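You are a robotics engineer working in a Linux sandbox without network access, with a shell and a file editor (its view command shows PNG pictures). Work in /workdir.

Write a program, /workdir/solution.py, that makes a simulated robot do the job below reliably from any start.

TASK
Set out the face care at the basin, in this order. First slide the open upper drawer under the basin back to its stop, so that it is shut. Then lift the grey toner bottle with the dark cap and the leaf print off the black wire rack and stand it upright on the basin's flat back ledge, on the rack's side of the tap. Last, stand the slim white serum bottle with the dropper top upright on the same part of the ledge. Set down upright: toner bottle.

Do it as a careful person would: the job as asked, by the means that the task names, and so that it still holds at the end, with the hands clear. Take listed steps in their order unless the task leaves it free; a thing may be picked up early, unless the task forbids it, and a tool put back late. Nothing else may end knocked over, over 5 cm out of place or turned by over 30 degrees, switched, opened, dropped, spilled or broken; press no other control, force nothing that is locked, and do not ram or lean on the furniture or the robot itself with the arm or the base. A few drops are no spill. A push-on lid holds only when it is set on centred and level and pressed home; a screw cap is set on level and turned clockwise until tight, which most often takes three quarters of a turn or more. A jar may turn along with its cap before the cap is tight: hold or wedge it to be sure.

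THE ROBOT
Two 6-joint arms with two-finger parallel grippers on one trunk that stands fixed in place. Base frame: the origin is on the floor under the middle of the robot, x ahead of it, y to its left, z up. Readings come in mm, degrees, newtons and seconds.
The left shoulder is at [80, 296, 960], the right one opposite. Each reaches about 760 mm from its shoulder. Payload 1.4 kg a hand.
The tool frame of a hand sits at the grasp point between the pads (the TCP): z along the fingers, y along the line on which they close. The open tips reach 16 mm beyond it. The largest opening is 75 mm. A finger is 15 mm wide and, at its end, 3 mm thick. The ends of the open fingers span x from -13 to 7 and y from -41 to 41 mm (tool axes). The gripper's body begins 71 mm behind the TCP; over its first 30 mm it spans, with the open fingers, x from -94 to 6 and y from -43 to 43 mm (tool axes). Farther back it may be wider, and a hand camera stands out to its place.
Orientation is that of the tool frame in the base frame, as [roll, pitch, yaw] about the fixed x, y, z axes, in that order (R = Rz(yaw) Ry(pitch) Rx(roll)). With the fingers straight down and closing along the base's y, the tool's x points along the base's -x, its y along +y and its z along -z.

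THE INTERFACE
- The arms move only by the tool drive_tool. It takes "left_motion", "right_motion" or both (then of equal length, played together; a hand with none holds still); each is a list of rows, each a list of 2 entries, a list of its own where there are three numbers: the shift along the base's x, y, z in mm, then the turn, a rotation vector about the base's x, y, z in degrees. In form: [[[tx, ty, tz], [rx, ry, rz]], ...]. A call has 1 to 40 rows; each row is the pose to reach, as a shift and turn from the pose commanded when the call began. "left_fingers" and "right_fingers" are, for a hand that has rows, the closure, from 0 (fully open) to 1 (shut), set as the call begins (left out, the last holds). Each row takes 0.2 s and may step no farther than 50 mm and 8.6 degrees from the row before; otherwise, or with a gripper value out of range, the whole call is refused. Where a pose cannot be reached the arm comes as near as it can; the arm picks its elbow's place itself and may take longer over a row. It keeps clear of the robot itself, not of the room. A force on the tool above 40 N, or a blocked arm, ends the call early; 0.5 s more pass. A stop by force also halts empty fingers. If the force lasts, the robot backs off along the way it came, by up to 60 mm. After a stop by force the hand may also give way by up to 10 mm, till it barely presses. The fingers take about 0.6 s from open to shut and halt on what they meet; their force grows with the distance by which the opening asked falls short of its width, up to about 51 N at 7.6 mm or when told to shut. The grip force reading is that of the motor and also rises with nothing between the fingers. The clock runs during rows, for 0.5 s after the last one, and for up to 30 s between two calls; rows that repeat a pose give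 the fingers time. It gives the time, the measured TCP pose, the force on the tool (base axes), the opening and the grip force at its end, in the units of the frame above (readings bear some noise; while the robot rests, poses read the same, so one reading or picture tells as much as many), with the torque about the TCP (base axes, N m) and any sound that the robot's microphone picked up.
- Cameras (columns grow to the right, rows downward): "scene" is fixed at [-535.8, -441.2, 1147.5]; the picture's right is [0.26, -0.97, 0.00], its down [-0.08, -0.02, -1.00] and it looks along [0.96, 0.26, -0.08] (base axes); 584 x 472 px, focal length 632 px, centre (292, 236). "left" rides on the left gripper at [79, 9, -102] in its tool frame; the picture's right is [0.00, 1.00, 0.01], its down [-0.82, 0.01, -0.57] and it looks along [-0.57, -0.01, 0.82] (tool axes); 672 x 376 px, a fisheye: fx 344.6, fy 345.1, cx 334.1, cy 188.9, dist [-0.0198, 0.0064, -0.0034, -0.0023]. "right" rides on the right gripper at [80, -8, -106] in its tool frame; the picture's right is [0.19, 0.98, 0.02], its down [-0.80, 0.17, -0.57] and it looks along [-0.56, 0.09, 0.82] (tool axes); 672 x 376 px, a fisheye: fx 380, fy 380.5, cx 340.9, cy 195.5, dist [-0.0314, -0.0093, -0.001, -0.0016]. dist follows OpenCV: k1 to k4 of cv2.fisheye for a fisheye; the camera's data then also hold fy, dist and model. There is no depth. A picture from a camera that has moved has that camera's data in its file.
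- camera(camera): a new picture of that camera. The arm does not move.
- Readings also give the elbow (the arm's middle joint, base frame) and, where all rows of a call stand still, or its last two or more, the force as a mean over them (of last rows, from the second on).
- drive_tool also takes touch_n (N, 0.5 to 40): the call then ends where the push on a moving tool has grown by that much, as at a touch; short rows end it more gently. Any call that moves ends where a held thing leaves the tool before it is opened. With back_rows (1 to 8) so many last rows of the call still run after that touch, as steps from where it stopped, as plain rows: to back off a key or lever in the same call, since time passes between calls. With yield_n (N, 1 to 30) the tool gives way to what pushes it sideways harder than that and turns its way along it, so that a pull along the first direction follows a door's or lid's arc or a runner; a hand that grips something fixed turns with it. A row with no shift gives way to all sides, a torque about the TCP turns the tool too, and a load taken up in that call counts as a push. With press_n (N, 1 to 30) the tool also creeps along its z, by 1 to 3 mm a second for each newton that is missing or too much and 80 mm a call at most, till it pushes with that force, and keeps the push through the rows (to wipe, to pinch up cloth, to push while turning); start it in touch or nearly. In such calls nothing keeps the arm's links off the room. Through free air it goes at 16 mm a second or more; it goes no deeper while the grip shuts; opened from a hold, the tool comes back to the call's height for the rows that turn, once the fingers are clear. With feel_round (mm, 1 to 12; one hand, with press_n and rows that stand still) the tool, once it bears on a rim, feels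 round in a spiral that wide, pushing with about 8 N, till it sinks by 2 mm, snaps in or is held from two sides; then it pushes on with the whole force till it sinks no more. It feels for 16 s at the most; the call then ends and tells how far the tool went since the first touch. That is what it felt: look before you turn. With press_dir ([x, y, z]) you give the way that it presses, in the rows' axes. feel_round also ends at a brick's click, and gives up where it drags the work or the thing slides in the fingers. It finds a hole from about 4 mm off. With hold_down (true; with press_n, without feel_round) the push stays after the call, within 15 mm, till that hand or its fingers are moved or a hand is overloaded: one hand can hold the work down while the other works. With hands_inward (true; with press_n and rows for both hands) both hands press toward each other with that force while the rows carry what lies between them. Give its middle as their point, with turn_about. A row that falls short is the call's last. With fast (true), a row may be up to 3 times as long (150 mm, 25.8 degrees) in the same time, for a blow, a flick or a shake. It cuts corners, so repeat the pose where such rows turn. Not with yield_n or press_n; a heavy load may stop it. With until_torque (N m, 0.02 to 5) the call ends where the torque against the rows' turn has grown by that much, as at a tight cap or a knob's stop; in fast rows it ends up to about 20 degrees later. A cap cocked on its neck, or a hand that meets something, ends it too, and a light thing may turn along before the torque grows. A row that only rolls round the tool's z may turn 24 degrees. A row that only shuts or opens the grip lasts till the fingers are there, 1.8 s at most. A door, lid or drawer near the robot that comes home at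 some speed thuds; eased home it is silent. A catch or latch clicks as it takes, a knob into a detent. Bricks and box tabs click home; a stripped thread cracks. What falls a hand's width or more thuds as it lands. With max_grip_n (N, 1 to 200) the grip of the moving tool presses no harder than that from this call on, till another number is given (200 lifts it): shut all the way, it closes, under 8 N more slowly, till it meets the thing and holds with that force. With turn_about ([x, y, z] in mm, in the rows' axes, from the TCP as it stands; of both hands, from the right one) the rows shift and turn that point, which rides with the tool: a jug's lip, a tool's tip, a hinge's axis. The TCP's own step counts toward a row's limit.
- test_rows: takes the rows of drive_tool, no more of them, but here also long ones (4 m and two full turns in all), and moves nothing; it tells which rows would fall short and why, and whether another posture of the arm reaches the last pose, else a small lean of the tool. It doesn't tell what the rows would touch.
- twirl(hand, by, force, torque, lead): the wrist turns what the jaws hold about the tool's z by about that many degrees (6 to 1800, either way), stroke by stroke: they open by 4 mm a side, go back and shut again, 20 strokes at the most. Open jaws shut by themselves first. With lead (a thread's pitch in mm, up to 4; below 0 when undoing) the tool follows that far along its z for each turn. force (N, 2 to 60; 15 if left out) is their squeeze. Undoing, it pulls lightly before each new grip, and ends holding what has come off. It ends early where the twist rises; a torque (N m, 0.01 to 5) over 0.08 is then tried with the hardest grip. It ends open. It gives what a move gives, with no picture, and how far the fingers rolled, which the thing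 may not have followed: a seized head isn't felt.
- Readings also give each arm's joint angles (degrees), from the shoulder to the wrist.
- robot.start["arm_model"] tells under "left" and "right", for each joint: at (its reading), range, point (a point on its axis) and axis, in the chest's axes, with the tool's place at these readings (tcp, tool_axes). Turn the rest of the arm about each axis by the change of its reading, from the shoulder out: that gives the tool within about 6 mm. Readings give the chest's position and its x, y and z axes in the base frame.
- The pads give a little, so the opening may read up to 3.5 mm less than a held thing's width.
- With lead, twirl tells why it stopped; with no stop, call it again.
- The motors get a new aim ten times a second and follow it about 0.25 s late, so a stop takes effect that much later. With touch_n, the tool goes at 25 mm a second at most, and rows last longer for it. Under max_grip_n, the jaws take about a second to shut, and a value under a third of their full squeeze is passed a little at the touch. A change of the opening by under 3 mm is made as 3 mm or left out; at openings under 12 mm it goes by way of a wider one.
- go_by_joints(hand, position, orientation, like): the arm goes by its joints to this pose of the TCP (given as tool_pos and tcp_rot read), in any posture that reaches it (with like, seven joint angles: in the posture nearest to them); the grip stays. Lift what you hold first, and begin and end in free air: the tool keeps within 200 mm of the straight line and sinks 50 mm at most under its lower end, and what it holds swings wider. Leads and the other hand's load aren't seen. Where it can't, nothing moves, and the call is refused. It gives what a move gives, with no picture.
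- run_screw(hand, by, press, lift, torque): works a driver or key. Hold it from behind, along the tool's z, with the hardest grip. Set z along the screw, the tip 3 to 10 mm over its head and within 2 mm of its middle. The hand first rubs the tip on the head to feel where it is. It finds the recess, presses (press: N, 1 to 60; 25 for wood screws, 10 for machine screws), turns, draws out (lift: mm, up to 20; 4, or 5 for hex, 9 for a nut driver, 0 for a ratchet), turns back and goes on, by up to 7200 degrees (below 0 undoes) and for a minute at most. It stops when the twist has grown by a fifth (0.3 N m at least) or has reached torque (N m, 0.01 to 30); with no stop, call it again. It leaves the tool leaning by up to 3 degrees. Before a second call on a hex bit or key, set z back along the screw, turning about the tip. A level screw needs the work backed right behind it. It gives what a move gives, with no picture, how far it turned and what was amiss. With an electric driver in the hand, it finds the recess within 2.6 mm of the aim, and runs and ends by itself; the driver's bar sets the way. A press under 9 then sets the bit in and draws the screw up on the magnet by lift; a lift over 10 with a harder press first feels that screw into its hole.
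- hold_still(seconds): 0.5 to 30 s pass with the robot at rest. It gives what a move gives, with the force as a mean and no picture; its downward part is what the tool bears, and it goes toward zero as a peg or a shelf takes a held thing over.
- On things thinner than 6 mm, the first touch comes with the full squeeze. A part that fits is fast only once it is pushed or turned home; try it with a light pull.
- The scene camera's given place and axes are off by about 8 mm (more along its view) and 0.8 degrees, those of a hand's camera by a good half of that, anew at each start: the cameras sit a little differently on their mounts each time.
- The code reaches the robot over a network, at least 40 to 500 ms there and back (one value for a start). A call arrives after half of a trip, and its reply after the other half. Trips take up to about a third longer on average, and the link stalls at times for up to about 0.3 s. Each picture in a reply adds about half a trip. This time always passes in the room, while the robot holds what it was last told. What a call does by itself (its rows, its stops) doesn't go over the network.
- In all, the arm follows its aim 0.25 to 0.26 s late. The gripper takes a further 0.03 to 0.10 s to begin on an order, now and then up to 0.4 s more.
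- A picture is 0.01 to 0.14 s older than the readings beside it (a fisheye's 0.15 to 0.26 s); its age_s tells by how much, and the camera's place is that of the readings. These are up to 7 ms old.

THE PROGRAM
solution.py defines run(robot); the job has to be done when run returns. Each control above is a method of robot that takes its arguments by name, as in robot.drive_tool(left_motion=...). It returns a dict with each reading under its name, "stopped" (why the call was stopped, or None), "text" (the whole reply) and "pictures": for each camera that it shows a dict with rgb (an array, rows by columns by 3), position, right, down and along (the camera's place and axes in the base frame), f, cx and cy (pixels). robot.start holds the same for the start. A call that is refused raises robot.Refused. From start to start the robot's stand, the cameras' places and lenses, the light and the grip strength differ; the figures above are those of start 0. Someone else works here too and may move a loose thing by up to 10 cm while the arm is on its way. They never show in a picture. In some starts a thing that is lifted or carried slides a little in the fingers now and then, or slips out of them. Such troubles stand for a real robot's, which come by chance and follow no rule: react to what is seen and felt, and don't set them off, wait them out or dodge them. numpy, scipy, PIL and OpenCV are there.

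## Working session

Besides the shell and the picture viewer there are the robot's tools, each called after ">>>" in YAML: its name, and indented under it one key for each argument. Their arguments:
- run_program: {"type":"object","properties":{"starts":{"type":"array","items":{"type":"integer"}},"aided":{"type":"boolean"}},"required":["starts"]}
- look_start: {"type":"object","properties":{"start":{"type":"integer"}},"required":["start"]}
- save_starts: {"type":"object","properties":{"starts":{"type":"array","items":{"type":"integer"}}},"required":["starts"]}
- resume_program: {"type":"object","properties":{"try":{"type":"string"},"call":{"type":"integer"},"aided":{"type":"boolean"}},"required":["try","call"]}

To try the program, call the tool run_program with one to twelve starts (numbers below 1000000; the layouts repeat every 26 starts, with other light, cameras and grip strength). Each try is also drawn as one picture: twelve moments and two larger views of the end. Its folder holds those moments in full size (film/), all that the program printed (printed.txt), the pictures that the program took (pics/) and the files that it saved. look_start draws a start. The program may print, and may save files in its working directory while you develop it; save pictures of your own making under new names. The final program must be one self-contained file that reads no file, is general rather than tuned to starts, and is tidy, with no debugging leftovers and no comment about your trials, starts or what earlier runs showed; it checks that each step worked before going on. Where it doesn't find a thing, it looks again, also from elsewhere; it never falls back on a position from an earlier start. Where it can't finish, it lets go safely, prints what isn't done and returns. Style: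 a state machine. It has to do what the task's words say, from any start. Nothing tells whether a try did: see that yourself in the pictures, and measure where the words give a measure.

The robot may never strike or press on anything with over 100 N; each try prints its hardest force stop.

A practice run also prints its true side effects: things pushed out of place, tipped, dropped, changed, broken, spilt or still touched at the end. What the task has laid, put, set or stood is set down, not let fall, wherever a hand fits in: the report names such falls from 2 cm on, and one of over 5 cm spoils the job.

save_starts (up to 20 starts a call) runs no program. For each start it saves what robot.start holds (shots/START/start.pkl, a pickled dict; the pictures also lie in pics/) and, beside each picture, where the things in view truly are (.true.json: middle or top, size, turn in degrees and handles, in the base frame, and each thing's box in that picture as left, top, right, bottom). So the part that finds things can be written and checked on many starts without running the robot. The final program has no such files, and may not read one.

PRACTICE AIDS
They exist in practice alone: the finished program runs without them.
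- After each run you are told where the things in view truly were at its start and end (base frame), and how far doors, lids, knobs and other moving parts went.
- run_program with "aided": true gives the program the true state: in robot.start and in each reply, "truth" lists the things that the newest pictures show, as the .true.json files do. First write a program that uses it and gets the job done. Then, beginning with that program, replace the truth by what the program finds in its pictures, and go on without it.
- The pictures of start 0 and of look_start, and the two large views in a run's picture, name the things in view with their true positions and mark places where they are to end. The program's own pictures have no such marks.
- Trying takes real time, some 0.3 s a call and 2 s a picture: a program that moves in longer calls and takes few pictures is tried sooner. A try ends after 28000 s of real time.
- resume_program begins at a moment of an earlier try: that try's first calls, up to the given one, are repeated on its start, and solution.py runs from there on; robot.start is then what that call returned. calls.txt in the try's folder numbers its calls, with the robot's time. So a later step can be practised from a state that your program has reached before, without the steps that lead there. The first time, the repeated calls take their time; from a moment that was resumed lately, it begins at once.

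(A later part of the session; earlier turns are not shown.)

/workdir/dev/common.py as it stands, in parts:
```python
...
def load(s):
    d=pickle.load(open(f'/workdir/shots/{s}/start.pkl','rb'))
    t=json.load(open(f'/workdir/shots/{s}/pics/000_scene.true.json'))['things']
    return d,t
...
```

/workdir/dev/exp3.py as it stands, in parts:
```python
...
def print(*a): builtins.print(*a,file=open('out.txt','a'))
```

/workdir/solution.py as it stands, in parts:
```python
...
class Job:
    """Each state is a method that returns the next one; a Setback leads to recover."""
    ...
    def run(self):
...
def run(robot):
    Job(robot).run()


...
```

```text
truly, at the start (base frame, mm): upper vanity drawer middle [627.0, -63.0, 599.0], slid to 80.0 (shut 0.0, open 290.0); face toner bottle middle [654.0, -516.0, 1071.0], turned -162.0 degrees; basin ledge top [695.0, -430.0, 847.0], turned -142.0 degrees; face serum bottle middle [565.0, -535.0, 1075.0], turned -170.0 degrees; face cleanser bottle pump middle [280.0, -439.0, 700.0], slid to -0.0 (shut 0.0, open 14.0); pothos vine middle [478.0, -549.0, 834.0], turned to 0.0 degrees (shut -25.0, open 25.0); hair oil bottle pump middle [340.0, -494.0, 708.0], slid to -0.0 (shut 0.0, open 14.0); face toner bottle middle [353.0, -312.0, 625.0], turned -172.0 degrees; self tan tube middle [412.0, -397.0, 626.0], turned -167.0 degrees; hair mask jar middle [315.0, -371.0, 607.0], turned -172.0 degrees; door handle middle [578.0, 334.0, 1018.0], turned to -0.0 degrees (shut 0.0, open 40.0); oak door middle [438.0, 581.0, 995.0], turned to 9.0 degrees (shut 0.0, open 100.0); mascara middle [382.0, -465.0, 605.0], turned -142.0 degrees; face cleanser pump bottle middle [280.0, -444.0, 610.0], turned -172.0 degrees; travel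 shampoo bottle middle [649.0, -462.0, 1045.0], turned -180.0 degrees; pothos vine middle [480.0, -549.0, 1103.0], turned to 0.0 degrees (shut -25.0, open 25.0)
truly, at the end (base frame, mm): upper vanity drawer middle [677.0, -126.0, 599.0], slid to -0.0 (shut 0.0, open 290.0); face toner bottle middle [735.0, -403.0, 906.0], turned -152.0 degrees; basin ledge top [695.0, -430.0, 847.0], turned -142.0 degrees; face serum bottle middle [648.0, -453.0, 910.0], turned -127.0 degrees; travel shampoo bottle middle [649.0, -462.0, 1045.0], turned -180.0 degrees; micellar water bottle middle [611.0, -533.0, 1095.0], turned -162.0 degrees; basin mixer collar middle [834.0, -322.0, 959.0], turned to 90.0 degrees (shut 0.0, open 90.0); basin tap lever middle [835.0, -320.0, 987.0], turned to -0.0 degrees (shut 0.0, open 25.0); pothos vine middle [480.0, -549.0, 1103.0], turned to 0.0 degrees (shut -25.0, open 25.0); pothos vine middle [478.0, -549.0, 834.0], turned to 0.0 degrees (shut -25.0, open 25.0); basin plug middle [739.0, -207.0, 786.0], slid to -0.0 (shut 0.0, open 18.0); door handle middle [578.0, 334.0, 1018.0], turned to -0.0 degrees (shut 0.0, open 40.0); oak door middle [438.0, 581.0, 995.0], turned to 9.0 degrees (shut 0.0, open 100.0); sea shell middle [802.0, -453.0, 1245.0], turned -51.0 degrees; hair oil bottle pump middle [340.0, -494.0, 708.0], slid to -0.0 (shut 0.0, open 14.0); hand cream tube middle [662.0, -368.0, 602.0], turned -143.0 degrees
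truly, parts that move: upper vanity drawer slides from 0 (shut) to 290 (open) mm: 80 at the start, -0 to 80 on the way, -0 at the end; face cleanser bottle pump slides from 0 (shut) to 14 (open) mm: -0 at the start, -0 to -0 on the way, -0 at the end; pothos vine turns from -25 (shut) to 25 (open) degrees: 0 at the start, 0 to 0 on the way, 0 at the end; hair oil bottle pump slides from 0 (shut) to 14 (open) mm: -0 at the start, -0 to -0 on the way, -0 at the end; door handle turns from 0 (shut) to 40 (open) degrees: -0 at the start, -0 to -0 on the way, -0 at the end; oak door turns from 0 (shut) to 100 (open) degrees: 9 at the start, 9 to 9 on the way, 9 at the end; pothos vine turns from -25 (shut) to 25 (open) degrees: 0 at the start, 0 to 0 on the way, 0 at the end; basin tap lever turns from 0 (shut) to 25 (open) degrees: -0 at the start, -0 to -0 on the way, -0 at the end
The job is done.

start 43: the program ran to its end; ended at 478 s after 195 calls; force stops 0; side effects: none; picture: runs/015_start43/film.png
truly, at the start (base frame, mm): upper vanity drawer middle [639.0, 34.0, 604.0], slid to 80.0 (shut 0.0, open 290.0); face toner bottle middle [751.0, -405.0, 1074.0], turned -153.0 degrees; basin ledge top [776.0, -313.0, 852.0], turned -131.0 degrees; face serum bottle middle [668.0, -435.0, 1076.0], turned -139.0 degrees; face cleanser bottle pump middle [370.0, -401.0, 704.0], slid to -0.0 (shut 0.0, open 14.0); door handle middle [514.0, 414.0, 1022.0], turned to -0.0 degrees (shut 0.0, open 40.0); hair oil bottle pump middle [439.0, -444.0, 712.0], slid to -0.0 (shut 0.0, open 14.0); pothos vine middle [585.0, -471.0, 839.0], turned to 0.0 degrees (shut -25.0, open 25.0); face toner bottle middle [417.0, -262.0, 627.0], turned -161.0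 degrees; hair mask jar middle [391.0, -328.0, 612.0], turned -161.0 degrees; self tan tube middle [491.0, -334.0, 642.0], turned -156.0 degrees; face cleanser pump bottle middle [371.0, -406.0, 614.0], turned -161.0 degrees; mascara middle [475.0, -407.0, 608.0], turned -131.0 degrees; hair oil pump bottle middle [440.0, -448.0, 618.0], turned -171.0 degrees; night cream jar middle [318.0, -355.0, 584.0], turned -131.0 degrees; hand cream tube middle [291.0, -408.0, 607.0], turned -161.0 degrees
truly, at the end (base frame, mm): upper vanity drawer middle [700.0, -18.0, 604.0], slid to -0.0 (shut 0.0, open 290.0); face toner bottle middle [728.0, -337.0, 909.0], turned -105.0 degrees; basin ledge top [776.0, -313.0, 852.0], turned -131.0 degrees; face serum bottle middle [772.0, -269.0, 911.0], turned -126.0 degrees; travel shampoo bottle middle [723.0, -378.0, 1049.0], turned -179.0 degrees; door handle middle [514.0, 414.0, 1022.0], turned to -0.0 degrees (shut 0.0, open 40.0); micellar water bottle middle [707.0, -451.0, 1102.0], turned -149.0 degrees; pothos vine middle [587.0, -471.0, 1107.0], turned to 0.0 degrees (shut -25.0, open 25.0); pothos vine middle [585.0, -471.0, 839.0], turned to 0.0 degrees (shut -25.0, open 25.0); basin mixer collar middle [891.0, -180.0, 964.0], turned to 90.0 degrees (shut 0.0, open 90.0); basin tap lever middle [892.0, -178.0, 991.0], turned to -0.0 degrees (shut 0.0, open 25.0); basin plug middle [776.0, -85.0, 790.0], slid to -0.0 (shut 0.0, open 18.0); oak door middle [330.0, 630.0, 1000.0], turned to 9.0 degrees (shut 0.0, open 100.0); sea shell middle [885.0, -314.0, 1249.0], turned -40.0 degrees; votive candle middle [793.0, -474.0, 1245.0], turned -95.0 degrees; hair oil bottle pump middle [439.0, -444.0, 712.0], slid to -0.0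 (shut 0.0, open 14.0)
truly, parts that move: upper vanity drawer slides from 0 (shut) to 290 (open) mm: 80 at the start, -0 to 80 on the way, -0 at the end; face cleanser bottle pump slides from 0 (shut) to 14 (open) mm: -0 at the start, -0 to -0 on the way, -0 at the end; door handle turns from 0 (shut) to 40 (open) degrees: -0 at the start, -0 to -0 on the way, -0 at the end; hair oil bottle pump slides from 0 (shut) to 14 (open) mm: -0 at the start, -0 to -0 on the way, -0 at the end; pothos vine turns from -25 (shut) to 25 (open) degrees: 0 at the start, 0 to 0 on the way, 0 at the end; pothos vine turns from -25 (shut) to 25 (open) degrees: 0 at the start, 0 to 0 on the way, 0 at the end; oak door turns from 0 (shut) to 100 (open) degrees: 9 at the start, 9 to 9 on the way, 9 at the end; pothos vine turns from -25 (shut) to 25 (open) degrees: 0 at the start, 0 to 0 on the way, 0 at the end
measure_drawer: the drawer is still 26 mm out
lift: the toner has slid in the fingers and is put back for a new grip
carry: the way is out of reach
The job is done.

start 29: the program did not end by itself; ended at 86 s after 31 calls; force stops 0; side effects: none; picture: runs/015_start29/film.png
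truly, at the start (base frame, mm): upper vanity drawer middle [634.0, 84.0, 605.0], slid to 80.0 (shut 0.0, open 290.0); face toner bottle middle [713.0, -361.0, 1076.0], turned -155.0 degrees; basin ledge top [744.0, -272.0, 854.0], turned -135.0 degrees; face serum bottle middle [628.0, -390.0, 1078.0], turned -158.0 degrees; hair oil bottle pump middle [398.0, -378.0, 714.0], slid to -0.0 (shut 0.0, open 14.0); pothos vine middle [542.0, -416.0, 841.0], turned to 0.0 degrees (shut -25.0, open 25.0); face cleanser bottle pump middle [332.0, -330.0, 706.0], slid to -0.0 (shut 0.0, open 14.0); door handle middle [537.0, 472.0, 1024.0], turned to -0.0 degrees (shut 0.0, open 40.0); self tan tube middle [459.0, -273.0, 642.0], turned -160.0 degrees; hair mask jar middle [360.0, -259.0, 614.0], turned -165.0 degrees; hair oil pump bottle middle [399.0, -382.0, 620.0], turned -175.0 degrees; face cleanser pump bottle middle [334.0, -335.0, 616.0], turned -165.0 degrees; mascara middle [437.0, -344.0, 606.0], turned -135.0 degrees; face toner bottle middle [390.0, -195.0, 630.0], turned -165.0 degrees; pothos vine middle [544.0, -416.0, 1109.0], turned to 0.0 degrees (shut -25.0, open 25.0); hand cream tube middle [253.0, -331.0, 610.0], turned -165.0 degrees
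truly, at the end (base frame, mm): upper vanity drawer middle [690.0, 28.0, 605.0], slid to -0.0 (shut 0.0, open 290.0); face toner bottle middle [713.0, -361.0, 1076.0], turned -155.0 degrees; basin ledge top [744.0, -272.0, 854.0], turned -135.0 degrees; face serum bottle middle [628.0, -390.0, 1078.0], turned -158.0 degrees; travel shampoo bottle middle [698.0, -311.0, 1051.0], turned -102.0 degrees; micellar water bottle middle [672.0, -385.0, 1101.0], turned -155.0 degrees; pothos vine middle [544.0, -416.0, 1109.0], turned to 0.0 degrees (shut -25.0, open 25.0); votive candle middle [727.0, -415.0, 1248.0], turned -106.0 degrees; sea shell middle [843.0, -280.0, 1236.0], turned 163.0 degrees; potted fern middle [805.0, -345.0, 1318.0], turned -145.0 degrees; door handle middle [537.0, 472.0, 1024.0], turned to -0.0 degrees (shut 0.0, open 40.0); basin tap lever middle [870.0, -147.0, 993.0], turned to -0.0 degrees (shut 0.0, open 25.0); basin mixer collar middle [869.0, -149.0, 966.0], turned to 90.0 degrees (shut 0.0, open 90.0); pothos vine middle [549.0, -412.0, 1341.0], turned to -0.0 degrees (shut -25.0, open 25.0); marble tumbler middle [918.0, -235.0, 1274.0], turned -144.0 degrees; pothos vine middle [542.0, -416.0, 841.0], turned to 0.0 degrees (shut -25.0, open 25.0)
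truly, parts that move: upper vanity drawer slides from 0 (shut) to 290 (open) mm: 80 at the start, -0 to 80 on the way, -0 at the end; hair oil bottle pump slides from 0 (shut) to 14 (open) mm: -0 at the start, -0 to -0 on the way, -0 at the end; pothos vine turns from -25 (shut) to 25 (open) degrees: 0 at the start, 0 to 0 on the way, 0 at the end; face cleanser bottle pump slides from 0 (shut) to 14 (open) mm: -0 at the start, -0 to -0 on the way, -0 at the end; door handle turns from 0 (shut) to 40 (open) degrees: -0 at the start, -0 to -0 on the way, -0 at the end; pothos vine turns from -25 (shut) to 25 (open) degrees: 0 at the start, 0 to 0 on the way, 0 at the end; basin tap lever turns from 0 (shut) to 25 (open) degrees: -0 at the start, -0 to -0 on the way, -0 at the end; pothos vine turns from -25 (shut) to 25 (open) degrees: -0 at the start, -0 to -0 on the way, -0 at the end

start 30: the program did not end by itself; ended at 101 s after 41 calls; force stops 0; side effects: none; picture: runs/015_start30/film.png
truly, at the start (base frame, mm): upper vanity drawer middle [634.0, 159.0, 597.0], slid to 80.0 (shut 0.0, open 290.0); face toner bottle middle [691.0, -290.0, 1069.0], turned -158.0 degrees; basin ledge top [727.0, -203.0, 845.0], turned -138.0 degrees; face serum bottle middle [602.0, -318.0, 1069.0], turned -149.0 degrees; hair oil bottle pump middle [376.0, -291.0, 706.0], slid to -0.0 (shut 0.0, open 14.0); face cleanser bottle pump middle [312.0, -240.0, 698.0], slid to -0.0 (shut 0.0, open 14.0); pothos vine middle [518.0, -336.0, 832.0], turned to 0.0 degrees (shut -25.0, open 25.0); toothpaste tube middle [233.0, -351.0, 626.0], turned 152.0 degrees; hair oil pump bottle middle [376.0, -296.0, 612.0], turned -178.0 degrees; face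 cleanser pump bottle middle [313.0, -244.0, 608.0], turned -168.0 degrees; pothos vine middle [520.0, -336.0, 1101.0], turned to 0.0 degrees (shut -25.0, open 25.0); hair mask jar middle [343.0, -170.0, 613.0], turned -168.0 degrees; mascara middle [416.0, -259.0, 603.0], turned -138.0 degrees; hand cream tube middle [233.0, -236.0, 603.0], turned -168.0 degrees; lipstick middle [286.0, -384.0, 581.0], turned -138.0 degrees; nail polish bottle middle [321.0, -359.0, 580.0], turned -138.0 degrees
truly, at the end (base frame, mm): upper vanity drawer middle [688.0, 99.0, 597.0], slid to -0.0 (shut 0.0, open 290.0); face toner bottle middle [691.0, -290.0, 1069.0], turned -158.0 degrees; basin ledge top [727.0, -203.0, 845.0], turned -138.0 degrees; face serum bottle middle [602.0, -318.0, 1069.0], turned -149.0 degrees; travel shampoo bottle middle [677.0, -241.0, 1043.0], turned -128.0 degrees; micellar water bottle middle [650.0, -313.0, 1092.0], turned -165.0 degrees; basin tap lever middle [859.0, -84.0, 985.0], turned to -0.0 degrees (shut 0.0, open 25.0); basin mixer collar middle [857.0, -86.0, 957.0], turned to 90.0 degrees (shut 0.0, open 90.0); pothos vine middle [520.0, -336.0, 1101.0], turned to 0.0 degrees (shut -25.0, open 25.0); basin plug middle [755.0, 23.0, 784.0], slid to -0.0 (shut 0.0, open 18.0); sea shell middle [825.0, -215.0, 1227.0], turned 160.0 degrees; door handle middle [557.0, 551.0, 1016.0], turned to -0.0 degrees (shut 0.0, open 40.0); votive candle middle [704.0, -351.0, 1239.0], turned -152.0 degrees; potted fern middle [782.0, -291.0, 1316.0], turned -123.0 degrees; pothos vine middle [518.0, -336.0, 832.0], turned to 0.0 degrees (shut -25.0, open 25.0); marble tumbler middle [920.0, -159.0, 1265.0], turned -128.0 degrees
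truly, parts that move: upper vanity drawer slides from 0 (shut) to 290 (open) mm: 80 at the start, -0 to 80 on the way, -0 at the end; hair oil bottle pump slides from 0 (shut) to 14 (open) mm: -0 at the start, -0 to -0 on the way, -0 at the end; face cleanser bottle pump slides from 0 (shut) to 14 (open) mm: -0 at the start, -0 to -0 on the way, -0 at the end; pothos vine turns from -25 (shut) to 25 (open) degrees: 0 at the start, 0 to 0 on the way, 0 at the end; pothos vine turns from -25 (shut) to 25 (open) degrees: 0 at the start, 0 to 0 on the way, 0 at the end; door handle turns from 0 (shut) to 40 (open) degrees: -0 at the start, -0 to -0 on the way, -0 at the end; basin plug slides from 0 (shut) to 18 (open) mm: -0 at the start, -0 to -0 on the way, -0 at the end; basin tap lever turns from 0 (shut) to 25 (open) degrees: -0 at the start, -0 to -0 on the way, -0 at the end
find_bottles: the serum is not seen standing anywhere

start 38: the program ran to its end; ended at 355 s after 129 calls; force stops 0; side effects: none; picture: runs/015_start38/film.png
truly, at the start (base frame, mm): upper vanity drawer middle [554.0, -45.0, 607.0], slid to 80.0 (shut 0.0, open 290.0); face toner bottle middle [597.0, -496.0, 1077.0], turned -159.0 degrees; basin ledge top [636.0, -409.0, 855.0], turned -139.0 degrees; face serum bottle middle [514.0, -519.0, 1079.0], turned -171.0 degrees; door handle middle [489.0, 350.0, 1026.0], turned to -0.0 degrees (shut 0.0, open 40.0); pothos vine middle [423.0, -536.0, 842.0], turned to 0.0 degrees (shut -25.0, open 25.0); hair oil bottle pump middle [283.0, -487.0, 716.0], slid to -0.0 (shut 0.0, open 14.0); self tan tube middle [351.0, -386.0, 633.0], turned -164.0 degrees; face cleanser bottle pump middle [220.0, -434.0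, 708.0], slid to -0.0 (shut 0.0, open 14.0); face toner bottle middle [289.0, -304.0, 631.0], turned -169.0 degrees; travel shampoo bottle middle [591.0, -448.0, 1052.0], turned 177.0 degrees; hair mask jar middle [253.0, -365.0, 619.0], turned -169.0 degrees; basin plug middle [671.0, -184.0, 794.0], slid to -0.0 (shut 0.0, open 18.0); hand cream tube middle [543.0, -282.0, 609.0], turned -141.0 degrees; pothos vine middle [425.0, -536.0, 1110.0], turned to 0.0 degrees (shut -25.0, open 25.0); mascara middle [324.0, -456.0, 608.0], turned -139.0 degrees
truly, at the end (base frame, mm): upper vanity drawer middle [606.0, -106.0, 607.0], slid to 0.0 (shut 0.0, open 290.0); face toner bottle middle [672.0, -376.0, 912.0], turned -140.0 degrees; basin ledge top [636.0, -409.0, 855.0], turned -139.0 degrees; face serum bottle middle [619.0, -404.0, 915.0], turned -178.0 degrees; travel shampoo bottle middle [591.0, -448.0, 1052.0], turned 177.0 degrees; door handle middle [489.0, 350.0, 1026.0], turned to -0.0 degrees (shut 0.0, open 40.0); micellar water bottle middle [556.0, -529.0, 1105.0], turned 143.0 degrees; pothos vine middle [423.0, -536.0, 842.0], turned to 0.0 degrees (shut -25.0, open 25.0); pothos vine middle [425.0, -536.0, 1110.0], turned to 0.0 degrees (shut -25.0, open 25.0); basin mixer collar middle [770.0, -296.0, 967.0], turned to 90.0 degrees (shut 0.0, open 90.0); basin tap lever middle [771.0, -294.0, 994.0], turned to -0.0 degrees (shut 0.0, open 25.0); basin plug middle [671.0, -184.0, 794.0], slid to -0.0 (shut 0.0, open 18.0); sea shell middle [699.0, -464.0, 1238.0], turned -152.0 degrees; self tan tube middle [351.0, -386.0, 633.0], turned -164.0 degrees; hand cream tube middle [598.0, -346.0, 609.0], turned -141.0 degrees; oak door middle [340.0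, 591.0, 1003.0], turned to 9.0 degrees (shut 0.0, open 100.0)
truly, parts that move: upper vanity drawer slides from 0 (shut) to 290 (open) mm: 80 at the start, 0 to 80 on the way, 0 at the end; door handle turns from 0 (shut) to 40 (open) degrees: -0 at the start, -0 to -0 on the way, -0 at the end; pothos vine turns from -25 (shut) to 25 (open) degrees: 0 at the start, 0 to 0 on the way, 0 at the end; hair oil bottle pump slides from 0 (shut) to 14 (open) mm: -0 at the start, -0 to -0 on the way, -0 at the end; face cleanser bottle pump slides from 0 (shut) to 14 (open) mm: -0 at the start, -0 to -0 on the way, -0 at the end; basin plug slides from 0 (shut) to 18 (open) mm: -0 at the start, -0 to -0 on the way, -0 at the end; pothos vine turns from -25 (shut) to 25 (open) degrees: 0 at the start, 0 to 0 on the way, 0 at the end; pothos vine turns from -25 (shut) to 25 (open) degrees: -0 at the start, -0 to -0 on the way, -0 at the end
The job is done.

start 41: the program ran to its end; ended at 378 s after 126 calls; force stops 0; side effects: none; picture: runs/015_start41/film.png
truly, at the start (base frame, mm): upper vanity drawer middle [418.0, 38.0, 611.0], slid to 80.0 (shut 0.0, open 290.0); face toner bottle middle [549.0, -397.0, 1083.0], turned -148.0 degrees; basin ledge top [569.0, -304.0, 859.0], turned -128.0 degrees; face serum bottle middle [475.0, -446.0, 1087.0], turned -163.0 degrees; pothos vine middle [385.0, -469.0, 846.0], turned to 0.0 degrees (shut -25.0, open 25.0); hair oil bottle pump middle [237.0, -448.0, 720.0], slid to -0.0 (shut 0.0, open 14.0); face cleanser bottle pump middle [166.0, -408.0, 712.0], slid to -0.0 (shut 0.0, open 14.0); self tan tube middle [285.0, -336.0, 647.0], turned -153.0 degrees; face toner bottle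 middle [209.0, -267.0, 631.0], turned -158.0 degrees; travel shampoo bottle middle [530.0, -349.0, 1056.0], turned -109.0 degrees; hair mask jar middle [185.0, -334.0, 617.0], turned -158.0 degrees; mascara middle [272.0, -410.0, 614.0], turned -128.0 degrees; pothos vine middle [387.0, -469.0, 1114.0], turned to 0.0 degrees (shut -25.0, open 25.0); hair oil pump bottle middle [238.0, -452.0, 626.0], turned -168.0 degrees; micellar water bottle middle [508.0, -418.0, 1108.0], turned -147.0 degrees; face cleanser pump bottle middle [168.0, -412.0, 622.0], turned -158.0 degrees
truly, at the end (base frame, mm): upper vanity drawer middle [481.0, -12.0, 611.0], slid to -0.0 (shut 0.0, open 290.0); face toner bottle middle [610.0, -273.0, 918.0], turned -129.0 degrees; basin ledge top [569.0, -304.0, 859.0], turned -128.0 degrees; face serum bottle middle [564.0, -313.0, 922.0], turned -170.0 degrees; travel shampoo bottle middle [530.0, -349.0, 1056.0], turned -109.0 degrees; micellar water bottle middle [508.0, -418.0, 1108.0], turned -146.0 degrees; pothos vine middle [385.0, -469.0, 846.0], turned to 0.0 degrees (shut -25.0, open 25.0); pothos vine middle [387.0, -469.0, 1114.0], turned to 0.0 degrees (shut -25.0, open 25.0); basin mixer collar middle [679.0, -167.0, 971.0], turned to 90.0 degrees (shut 0.0, open 90.0); basin tap lever middle [680.0, -164.0, 998.0], turned to -0.0 degrees (shut 0.0, open 25.0); basin plug middle [560.0, -76.0, 798.0], slid to -0.0 (shut 0.0, open 18.0); hair oil bottle pump middle [237.0, -448.0, 720.0], slid to -0.0 (shut 0.0, open 14.0); self tan tube middle [285.0, -336.0, 647.0], turned -153.0 degrees; sea shell middle [685.0, -318.0, 1241.0], turned 175.0 degrees; face toner bottle middle [209.0, -267.0, 631.0], turned -158.0 degrees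; mascara middle [272.0, -410.0, 614.0], turned -128.0 degrees
truly, parts that move: upper vanity drawer slides from 0 (shut) to 290 (open) mm: 80 at the start, -0 to 80 on the way, -0 at the end; pothos vine turns from -25 (shut) to 25 (open) degrees: 0 at the start, 0 to 0 on the way, 0 at the end; hair oil bottle pump slides from 0 (shut) to 14 (open) mm: -0 at the start, -0 to -0 on the way, -0 at the end; face cleanser bottle pump slides from 0 (shut) to 14 (open) mm: -0 at the start, -0 to -0 on the way, -0 at the end; pothos vine turns from -25 (shut) to 25 (open) degrees: 0 at the start, 0 to 0 on the way, 0 at the end; basin plug slides from 0 (shut) to 18 (open) mm: -0 at the start, -0 to -0 on the way, -0 at the end; basin tap lever turns from 0 (shut) to 25 (open) degrees: -0 at the start, -0 to -0 on the way, -0 at the end; basin mixer collar turns from 0 (shut) to 90 (open) degrees: 90 at the start, 90 to 90 on the way, 90 at the end
The job is done.

start 42: the program did not end by itself; ended at 283 s after 105 calls; force stops 0; side effects: none; picture: runs/015_start42/film.png
truly, at the start (base frame, mm): upper vanity drawer middle [556.0, 198.0, 594.0], slid to 80.0 (shut 0.0, open 290.0); face toner bottle middle [651.0, -244.0, 1064.0], turned -153.0 degrees; basin ledge top [679.0, -154.0, 842.0], turned -133.0 degrees; face serum bottle middle [570.0, -285.0, 1069.0], turned -150.0 degrees; pothos vine middle [481.0, -304.0, 829.0], turned to 0.0 degrees (shut -25.0, open 25.0); hair oil bottle pump middle [337.0, -271.0, 703.0], slid to -0.0 (shut 0.0, open 14.0); face cleanser bottle pump middle [269.0, -226.0, 695.0], slid to -0.0 (shut 0.0, open 14.0); pothos vine middle [484.0, -304.0, 1097.0], turned to 0.0 degrees (shut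 -25.0, open 25.0); hair oil pump bottle middle [337.0, -276.0, 609.0], turned -173.0 degrees; face cleanser pump bottle middle [270.0, -230.0, 605.0], turned -163.0 degrees; toothpaste tube middle [200.0, -343.0, 618.0], turned 157.0 degrees; mascara middle [374.0, -236.0, 597.0], turned -133.0 degrees; door handle middle [447.0, 583.0, 1013.0], turned to -0.0 degrees (shut 0.0, open 40.0); self tan tube middle [393.0, -164.0, 628.0], turned -158.0 degrees; hair mask jar middle [294.0, -154.0, 603.0], turned -163.0 degrees; lipstick middle [255.0, -372.0, 576.0], turned -133.0 degrees
truly, at the end (base frame, mm): upper vanity drawer middle [615.0, 144.0, 594.0], slid to -0.0 (shut 0.0, open 290.0); face toner bottle middle [698.0, -109.0, 900.0], turned -140.0 degrees; basin ledge top [679.0, -154.0, 842.0], turned -133.0 degrees; face serum bottle middle [570.0, -285.0, 1069.0], turned -150.0 degrees; travel shampoo bottle middle [632.0, -196.0, 1040.0], turned -170.0 degrees; micellar water bottle middle [608.0, -267.0, 1090.0], turned -146.0 degrees; pothos vine middle [484.0, -304.0, 1097.0], turned to 0.0 degrees (shut -25.0, open 25.0); sea shell middle [766.0, -172.0, 1224.0], turned -165.0 degrees; basin tap lever middle [800.0, -24.0, 981.0], turned to -0.0 degrees (shut 0.0, open 25.0); basin mixer collar middle [799.0, -27.0, 954.0], turned to 90.0 degrees (shut 0.0, open 90.0); pothos vine middle [488.0, -301.0, 1330.0], turned to -0.0 degrees (shut -25.0, open 25.0); door handle middle [447.0, 583.0, 1013.0], turned to -0.0 degrees (shut 0.0, open 40.0); votive candle middle [732.0, -345.0, 1236.0], turned -101.0 degrees; pothos vine middle [481.0, -304.0, 829.0], turned to 0.0 degrees (shut -25.0, open 25.0); potted fern middle [792.0, -281.0, 1313.0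], turned -124.0 degrees; marble tumbler middle [880.0, -101.0, 1262.0], turned -131.0 degrees
truly, parts that move: upper vanity drawer slides from 0 (shut) to 290 (open) mm: 80 at the start, -0 to 80 on the way, -0 at the end; pothos vine turns from -25 (shut) to 25 (open) degrees: 0 at the start, 0 to 0 on the way, 0 at the end; hair oil bottle pump slides from 0 (shut) to 14 (open) mm: -0 at the start, -0 to -0 on the way, -0 at the end; face cleanser bottle pump slides from 0 (shut) to 14 (open) mm: -0 at the start, -0 to -0 on the way, -0 at the end; pothos vine turns from -25 (shut) to 25 (open) degrees: 0 at the start, 0 to 0 on the way, 0 at the end; door handle turns from 0 (shut) to 40 (open) degrees: -0 at the start, -0 to -0 on the way, -0 at the end; basin plug slides from 0 (shut) to 18 (open) mm: -0 at the start, -0 to -0 on the way, -0 at the end; pothos vine turns from -25 (shut) to 25 (open) degrees: -0 at the start, -0 to -0 on the way, -0 at the end

start 44: the program did not end by itself; ended at 165 s after 61 calls; force stops 0; side effects: none; picture: runs/015_start44/film.png
truly, at the start (base frame, mm): upper vanity drawer middle [622.0, 14.0, 597.0], slid to 80.0 (shut 0.0, open 290.0); face toner bottle middle [682.0, -435.0, 1071.0], turned -157.0 degrees; basin ledge top [717.0, -347.0, 845.0], turned -137.0 degrees; face serum bottle middle [600.0, -460.0, 1072.0], turned -155.0 degrees; pothos vine middle [509.0, -481.0, 832.0], turned to 0.0 degrees (shut -25.0, open 25.0); door handle middle [543.0, 406.0, 1016.0], turned to -0.0 degrees (shut 0.0, open 40.0); face cleanser bottle pump middle [303.0, -386.0, 698.0], slid to -0.0 (shut 0.0, open 14.0); hair oil bottle pump middle [367.0, -437.0, 706.0], slid to -0.0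 (shut 0.0, open 14.0); self tan tube middle [432.0, -334.0, 623.0], turned -162.0 degrees; hair mask jar middle [334.0, -316.0, 612.0], turned -167.0 degrees; face toner bottle middle [367.0, -254.0, 620.0], turned -167.0 degrees; mascara middle [407.0, -405.0, 604.0], turned -137.0 degrees; pothos vine middle [511.0, -481.0, 1100.0], turned to 0.0 degrees (shut -25.0, open 25.0); face cleanser pump bottle middle [304.0, -391.0, 608.0], turned -167.0 degrees; hair oil pump bottle middle [368.0, -441.0, 612.0], turned -177.0 degrees; travel shampoo bottle middle [672.0, -386.0, 1042.0], turned -166.0 degrees
truly, at the end (base frame, mm): upper vanity drawer middle [677.0, -44.0, 597.0], slid to -0.0 (shut 0.0, open 290.0); face toner bottle middle [695.0, -422.0, 1071.0], turned -156.0 degrees; basin ledge top [717.0, -347.0, 845.0], turned -137.0 degrees; face serum bottle middle [600.0, -460.0, 1072.0], turned -155.0 degrees; pothos vine middle [511.0, -481.0, 1100.0], turned to 0.0 degrees (shut -25.0, open 25.0); micellar water bottle middle [643.0, -467.0, 1096.0], turned -156.0 degrees; travel shampoo bottle middle [672.0, -386.0, 1042.0], turned -166.0 degrees; door handle middle [543.0, 406.0, 1016.0], turned to -0.0 degrees (shut 0.0, open 40.0); pothos vine middle [516.0, -478.0, 1332.0], turned to -0.0 degrees (shut -25.0, open 25.0); sea shell middle [806.0, -369.0, 1228.0], turned 160.0 degrees; potted fern middle [774.0, -444.0, 1316.0], turned -144.0 degrees; pothos vine middle [509.0, -481.0, 832.0], turned to 0.0 degrees (shut -25.0, open 25.0); basin tap lever middle [849.0, -226.0, 984.0], turned to -0.0 degrees (shut 0.0, open 25.0); basin mixer collar middle [847.0, -229.0, 957.0], turned to 90.0 degrees (shut 0.0, open 90.0); oak door middle [386.0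, 642.0, 993.0], turned to 9.0 degrees (shut 0.0, open 100.0); marble tumbler middle [928.0, -337.0, 1265.0], turned -148.0 degrees
truly, parts that move: upper vanity drawer slides from 0 (shut) to 290 (open) mm: 80 at the start, -0 to 80 on the way, -0 at the end; pothos vine turns from -25 (shut) to 25 (open) degrees: 0 at the start, 0 to 0 on the way, 0 at the end; door handle turns from 0 (shut) to 40 (open) degrees: -0 at the start, -0 to -0 on the way, -0 at the end; face cleanser bottle pump slides from 0 (shut) to 14 (open) mm: -0 at the start, -0 to -0 on the way, -0 at the end; hair oil bottle pump slides from 0 (shut) to 14 (open) mm: -0 at the start, -0 to -0 on the way, -0 at the end; pothos vine turns from -25 (shut) to 25 (open) degrees: 0 at the start, 0 to 0 on the way, 0 at the end; oak door turns from 0 (shut) to 100 (open) degrees: 9 at the start, 9 to 9 on the way, 9 at the end; basin tap lever turns from 0 (shut) to 25 (open) degrees: -0 at the start, -0 to -0 on the way, -0 at the end

start 46: the program ran to its end; ended at 443 s after 162 calls; force stops 0; side effects: none; picture: runs/015_start46/film.png
truly, at the start (base frame, mm): upper vanity drawer middle [512.0, -46.0, 610.0], slid to 80.0 (shut 0.0, open 290.0); face toner bottle middle [542.0, -498.0, 1084.0], turned -161.0 degrees; basin ledge top [582.0, -412.0, 858.0], turned -141.0 degrees; face serum bottle middle [457.0, -529.0, 1081.0], turned -151.0 degrees; door handle middle [459.0, 351.0, 1028.0], turned to -0.0 degrees (shut 0.0, open 40.0); pothos vine middle [366.0, -533.0, 845.0], turned to 0.0 degrees (shut -25.0, open 25.0); travel shampoo bottle middle [532.0, -449.0, 1055.0], turned -146.0 degrees; basin plug middle [624.0, -188.0, 796.0], slid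 to -0.0 (shut 0.0, open 18.0); self tan tube middle [298.0, -381.0, 640.0], turned -166.0 degrees; hand cream tube middle [494.0, -283.0, 614.0], turned -142.0 degrees; hair oil bottle pump middle [227.0, -479.0, 718.0], slid to -0.0 (shut 0.0, open 14.0); face toner bottle middle [239.0, -296.0, 631.0], turned -171.0 degrees; micellar water bottle middle [498.0, -511.0, 1105.0], turned -175.0 degrees; face cleanser bottle pump middle [167.0, -424.0, 710.0], slid to -0.0 (shut 0.0, open 14.0); roll-on middle [537.0, -249.0, 604.0], turned -165.0 degrees; pothos vine middle [368.0, -533.0, 1113.0], turned to 0.0 degrees (shut -25.0, open 25.0)
truly, at the end (base frame, mm): upper vanity drawer middle [562.0, -108.0, 610.0], slid to 0.0 (shut 0.0, open 290.0); face toner bottle middle [630.0, -390.0, 919.0], turned -138.0 degrees; basin ledge top [582.0, -412.0, 858.0], turned -141.0 degrees; face serum bottle middle [575.0, -418.0, 917.0], turned -152.0 degrees; travel shampoo bottle middle [532.0, -449.0, 1055.0], turned -146.0 degrees; micellar water bottle middle [499.0, -511.0, 1105.0], turned -175.0 degrees; door handle middle [459.0, 351.0, 1028.0], turned to -0.0 degrees (shut 0.0, open 40.0); pothos vine middle [368.0, -533.0, 1113.0], turned to 0.0 degrees (shut -25.0, open 25.0); pothos vine middle [366.0, -533.0, 845.0], turned to 0.0 degrees (shut -25.0, open 25.0); basin mixer collar middle [720.0, -303.0, 970.0], turned to 90.0 degrees (shut 0.0, open 90.0); basin tap lever middle [721.0, -301.0, 997.0], turned to -0.0 degrees (shut 0.0, open 25.0); basin plug middle [624.0, -188.0, 796.0], slid to -0.0 (shut 0.0, open 18.0); votive candle middle [562.0, -540.0, 1251.0], turned -155.0 degrees; oak door middle [317.0, 597.0, 1006.0], turned to 9.0 degrees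 (shut 0.0, open 100.0); sea shell middle [679.0, -446.0, 1255.0], turned -51.0 degrees; hair oil bottle pump middle [227.0, -479.0, 718.0], slid to -0.0 (shut 0.0, open 14.0)
truly, parts that move: upper vanity drawer slides from 0 (shut) to 290 (open) mm: 80 at the start, -0 to 80 on the way, 0 at the end; door handle turns from 0 (shut) to 40 (open) degrees: -0 at the start, -0 to -0 on the way, -0 at the end; pothos vine turns from -25 (shut) to 25 (open) degrees: 0 at the start, 0 to 0 on the way, 0 at the end; basin plug slides from 0 (shut) to 18 (open) mm: -0 at the start, -0 to -0 on the way, -0 at the end; hair oil bottle pump slides from 0 (shut) to 14 (open) mm: -0 at the start, -0 to -0 on the way, -0 at the end; face cleanser bottle pump slides from 0 (shut) to 14 (open) mm: -0 at the start, -0 to -0 on the way, -0 at the end; pothos vine turns from -25 (shut) to 25 (open) degrees: 0 at the start, 0 to 0 on the way, 0 at the end; basin tap lever turns from 0 (shut) to 25 (open) degrees: -0 at the start, -0 to -0 on the way, -0 at the end
lift: the serum has slid in the fingers and is put back for a new grip
The job is done.
```

```bash
cd /workdir/dev && for s in 45 29; do ls ../runs/015_start$s | grep -v '^v[0-9]' | tr '\n' ' '; tail -3 ../runs/015_start$s/printed.txt; tail -2 ../runs/015_start$s/calls.txt | cut -c1-100; done; free -m; cat /sys/fs/cgroup/memory.max /sys/fs/cgroup/memory.events 2>/dev/null; dmesg 2>/dev/null | grep -i -E "oom|killed" | tail -4 | cut -c1-200
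cat > mem.py <<'E'
import pickle,sys,types,resource,time
class Fake:
    Refused=KeyError
    def __init__(s,R): s.R=R; s.i=0; s.start=R[0][2]; s.m=0; s.t=time.process_time()
    def __getattr__(s,n):
        def f(**k):
            m=resource.getrusage(0).ru_maxrss//1024; t=time.process_time()
            if m>s.m+20 or t-s.t>4: print(s.i,m,round(t-s.t),end=' | '); s.m=m
            s.t=t; s.i+=1; assert s.R[s.i][0]==n,(s.i,n); return s.R[s.i][2]
        return f
r=sys.argv[1]; S=types.ModuleType('S'); exec(open(sys.argv[2] if sys.argv[2:] else r+'/solution.py').read().split('# ======== dev')[0],S.__dict__)
R=pickle.load(open(r+'/rec.pkl','rb')); S.Job(Fake(R)).run(); print(time.process_time())
E
OMP_NUM_THREADS=1 python3 mem.py ../runs/015_start2
```

```text
calls.txt film film.png pics printed.txt solution.py 56 175.5 s camera
57 179.1 s drive_tool
calls.txt film film.png pics printed.txt solution.py 30 77.4 s drive_tool
31 86.0 s camera
               total        used        free      shared  buff/cache   available
Mem:            3984         370        3411          13         426        3614
Swap:              0           0           0
0 133 0 | 2 327 1 | 3 584 7 | 29 584 10 | 54 630 1 | 56 705 6 | 67 705 6 | 91 728 5 | 102 728 5 | The job is done.
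74.794254733
```

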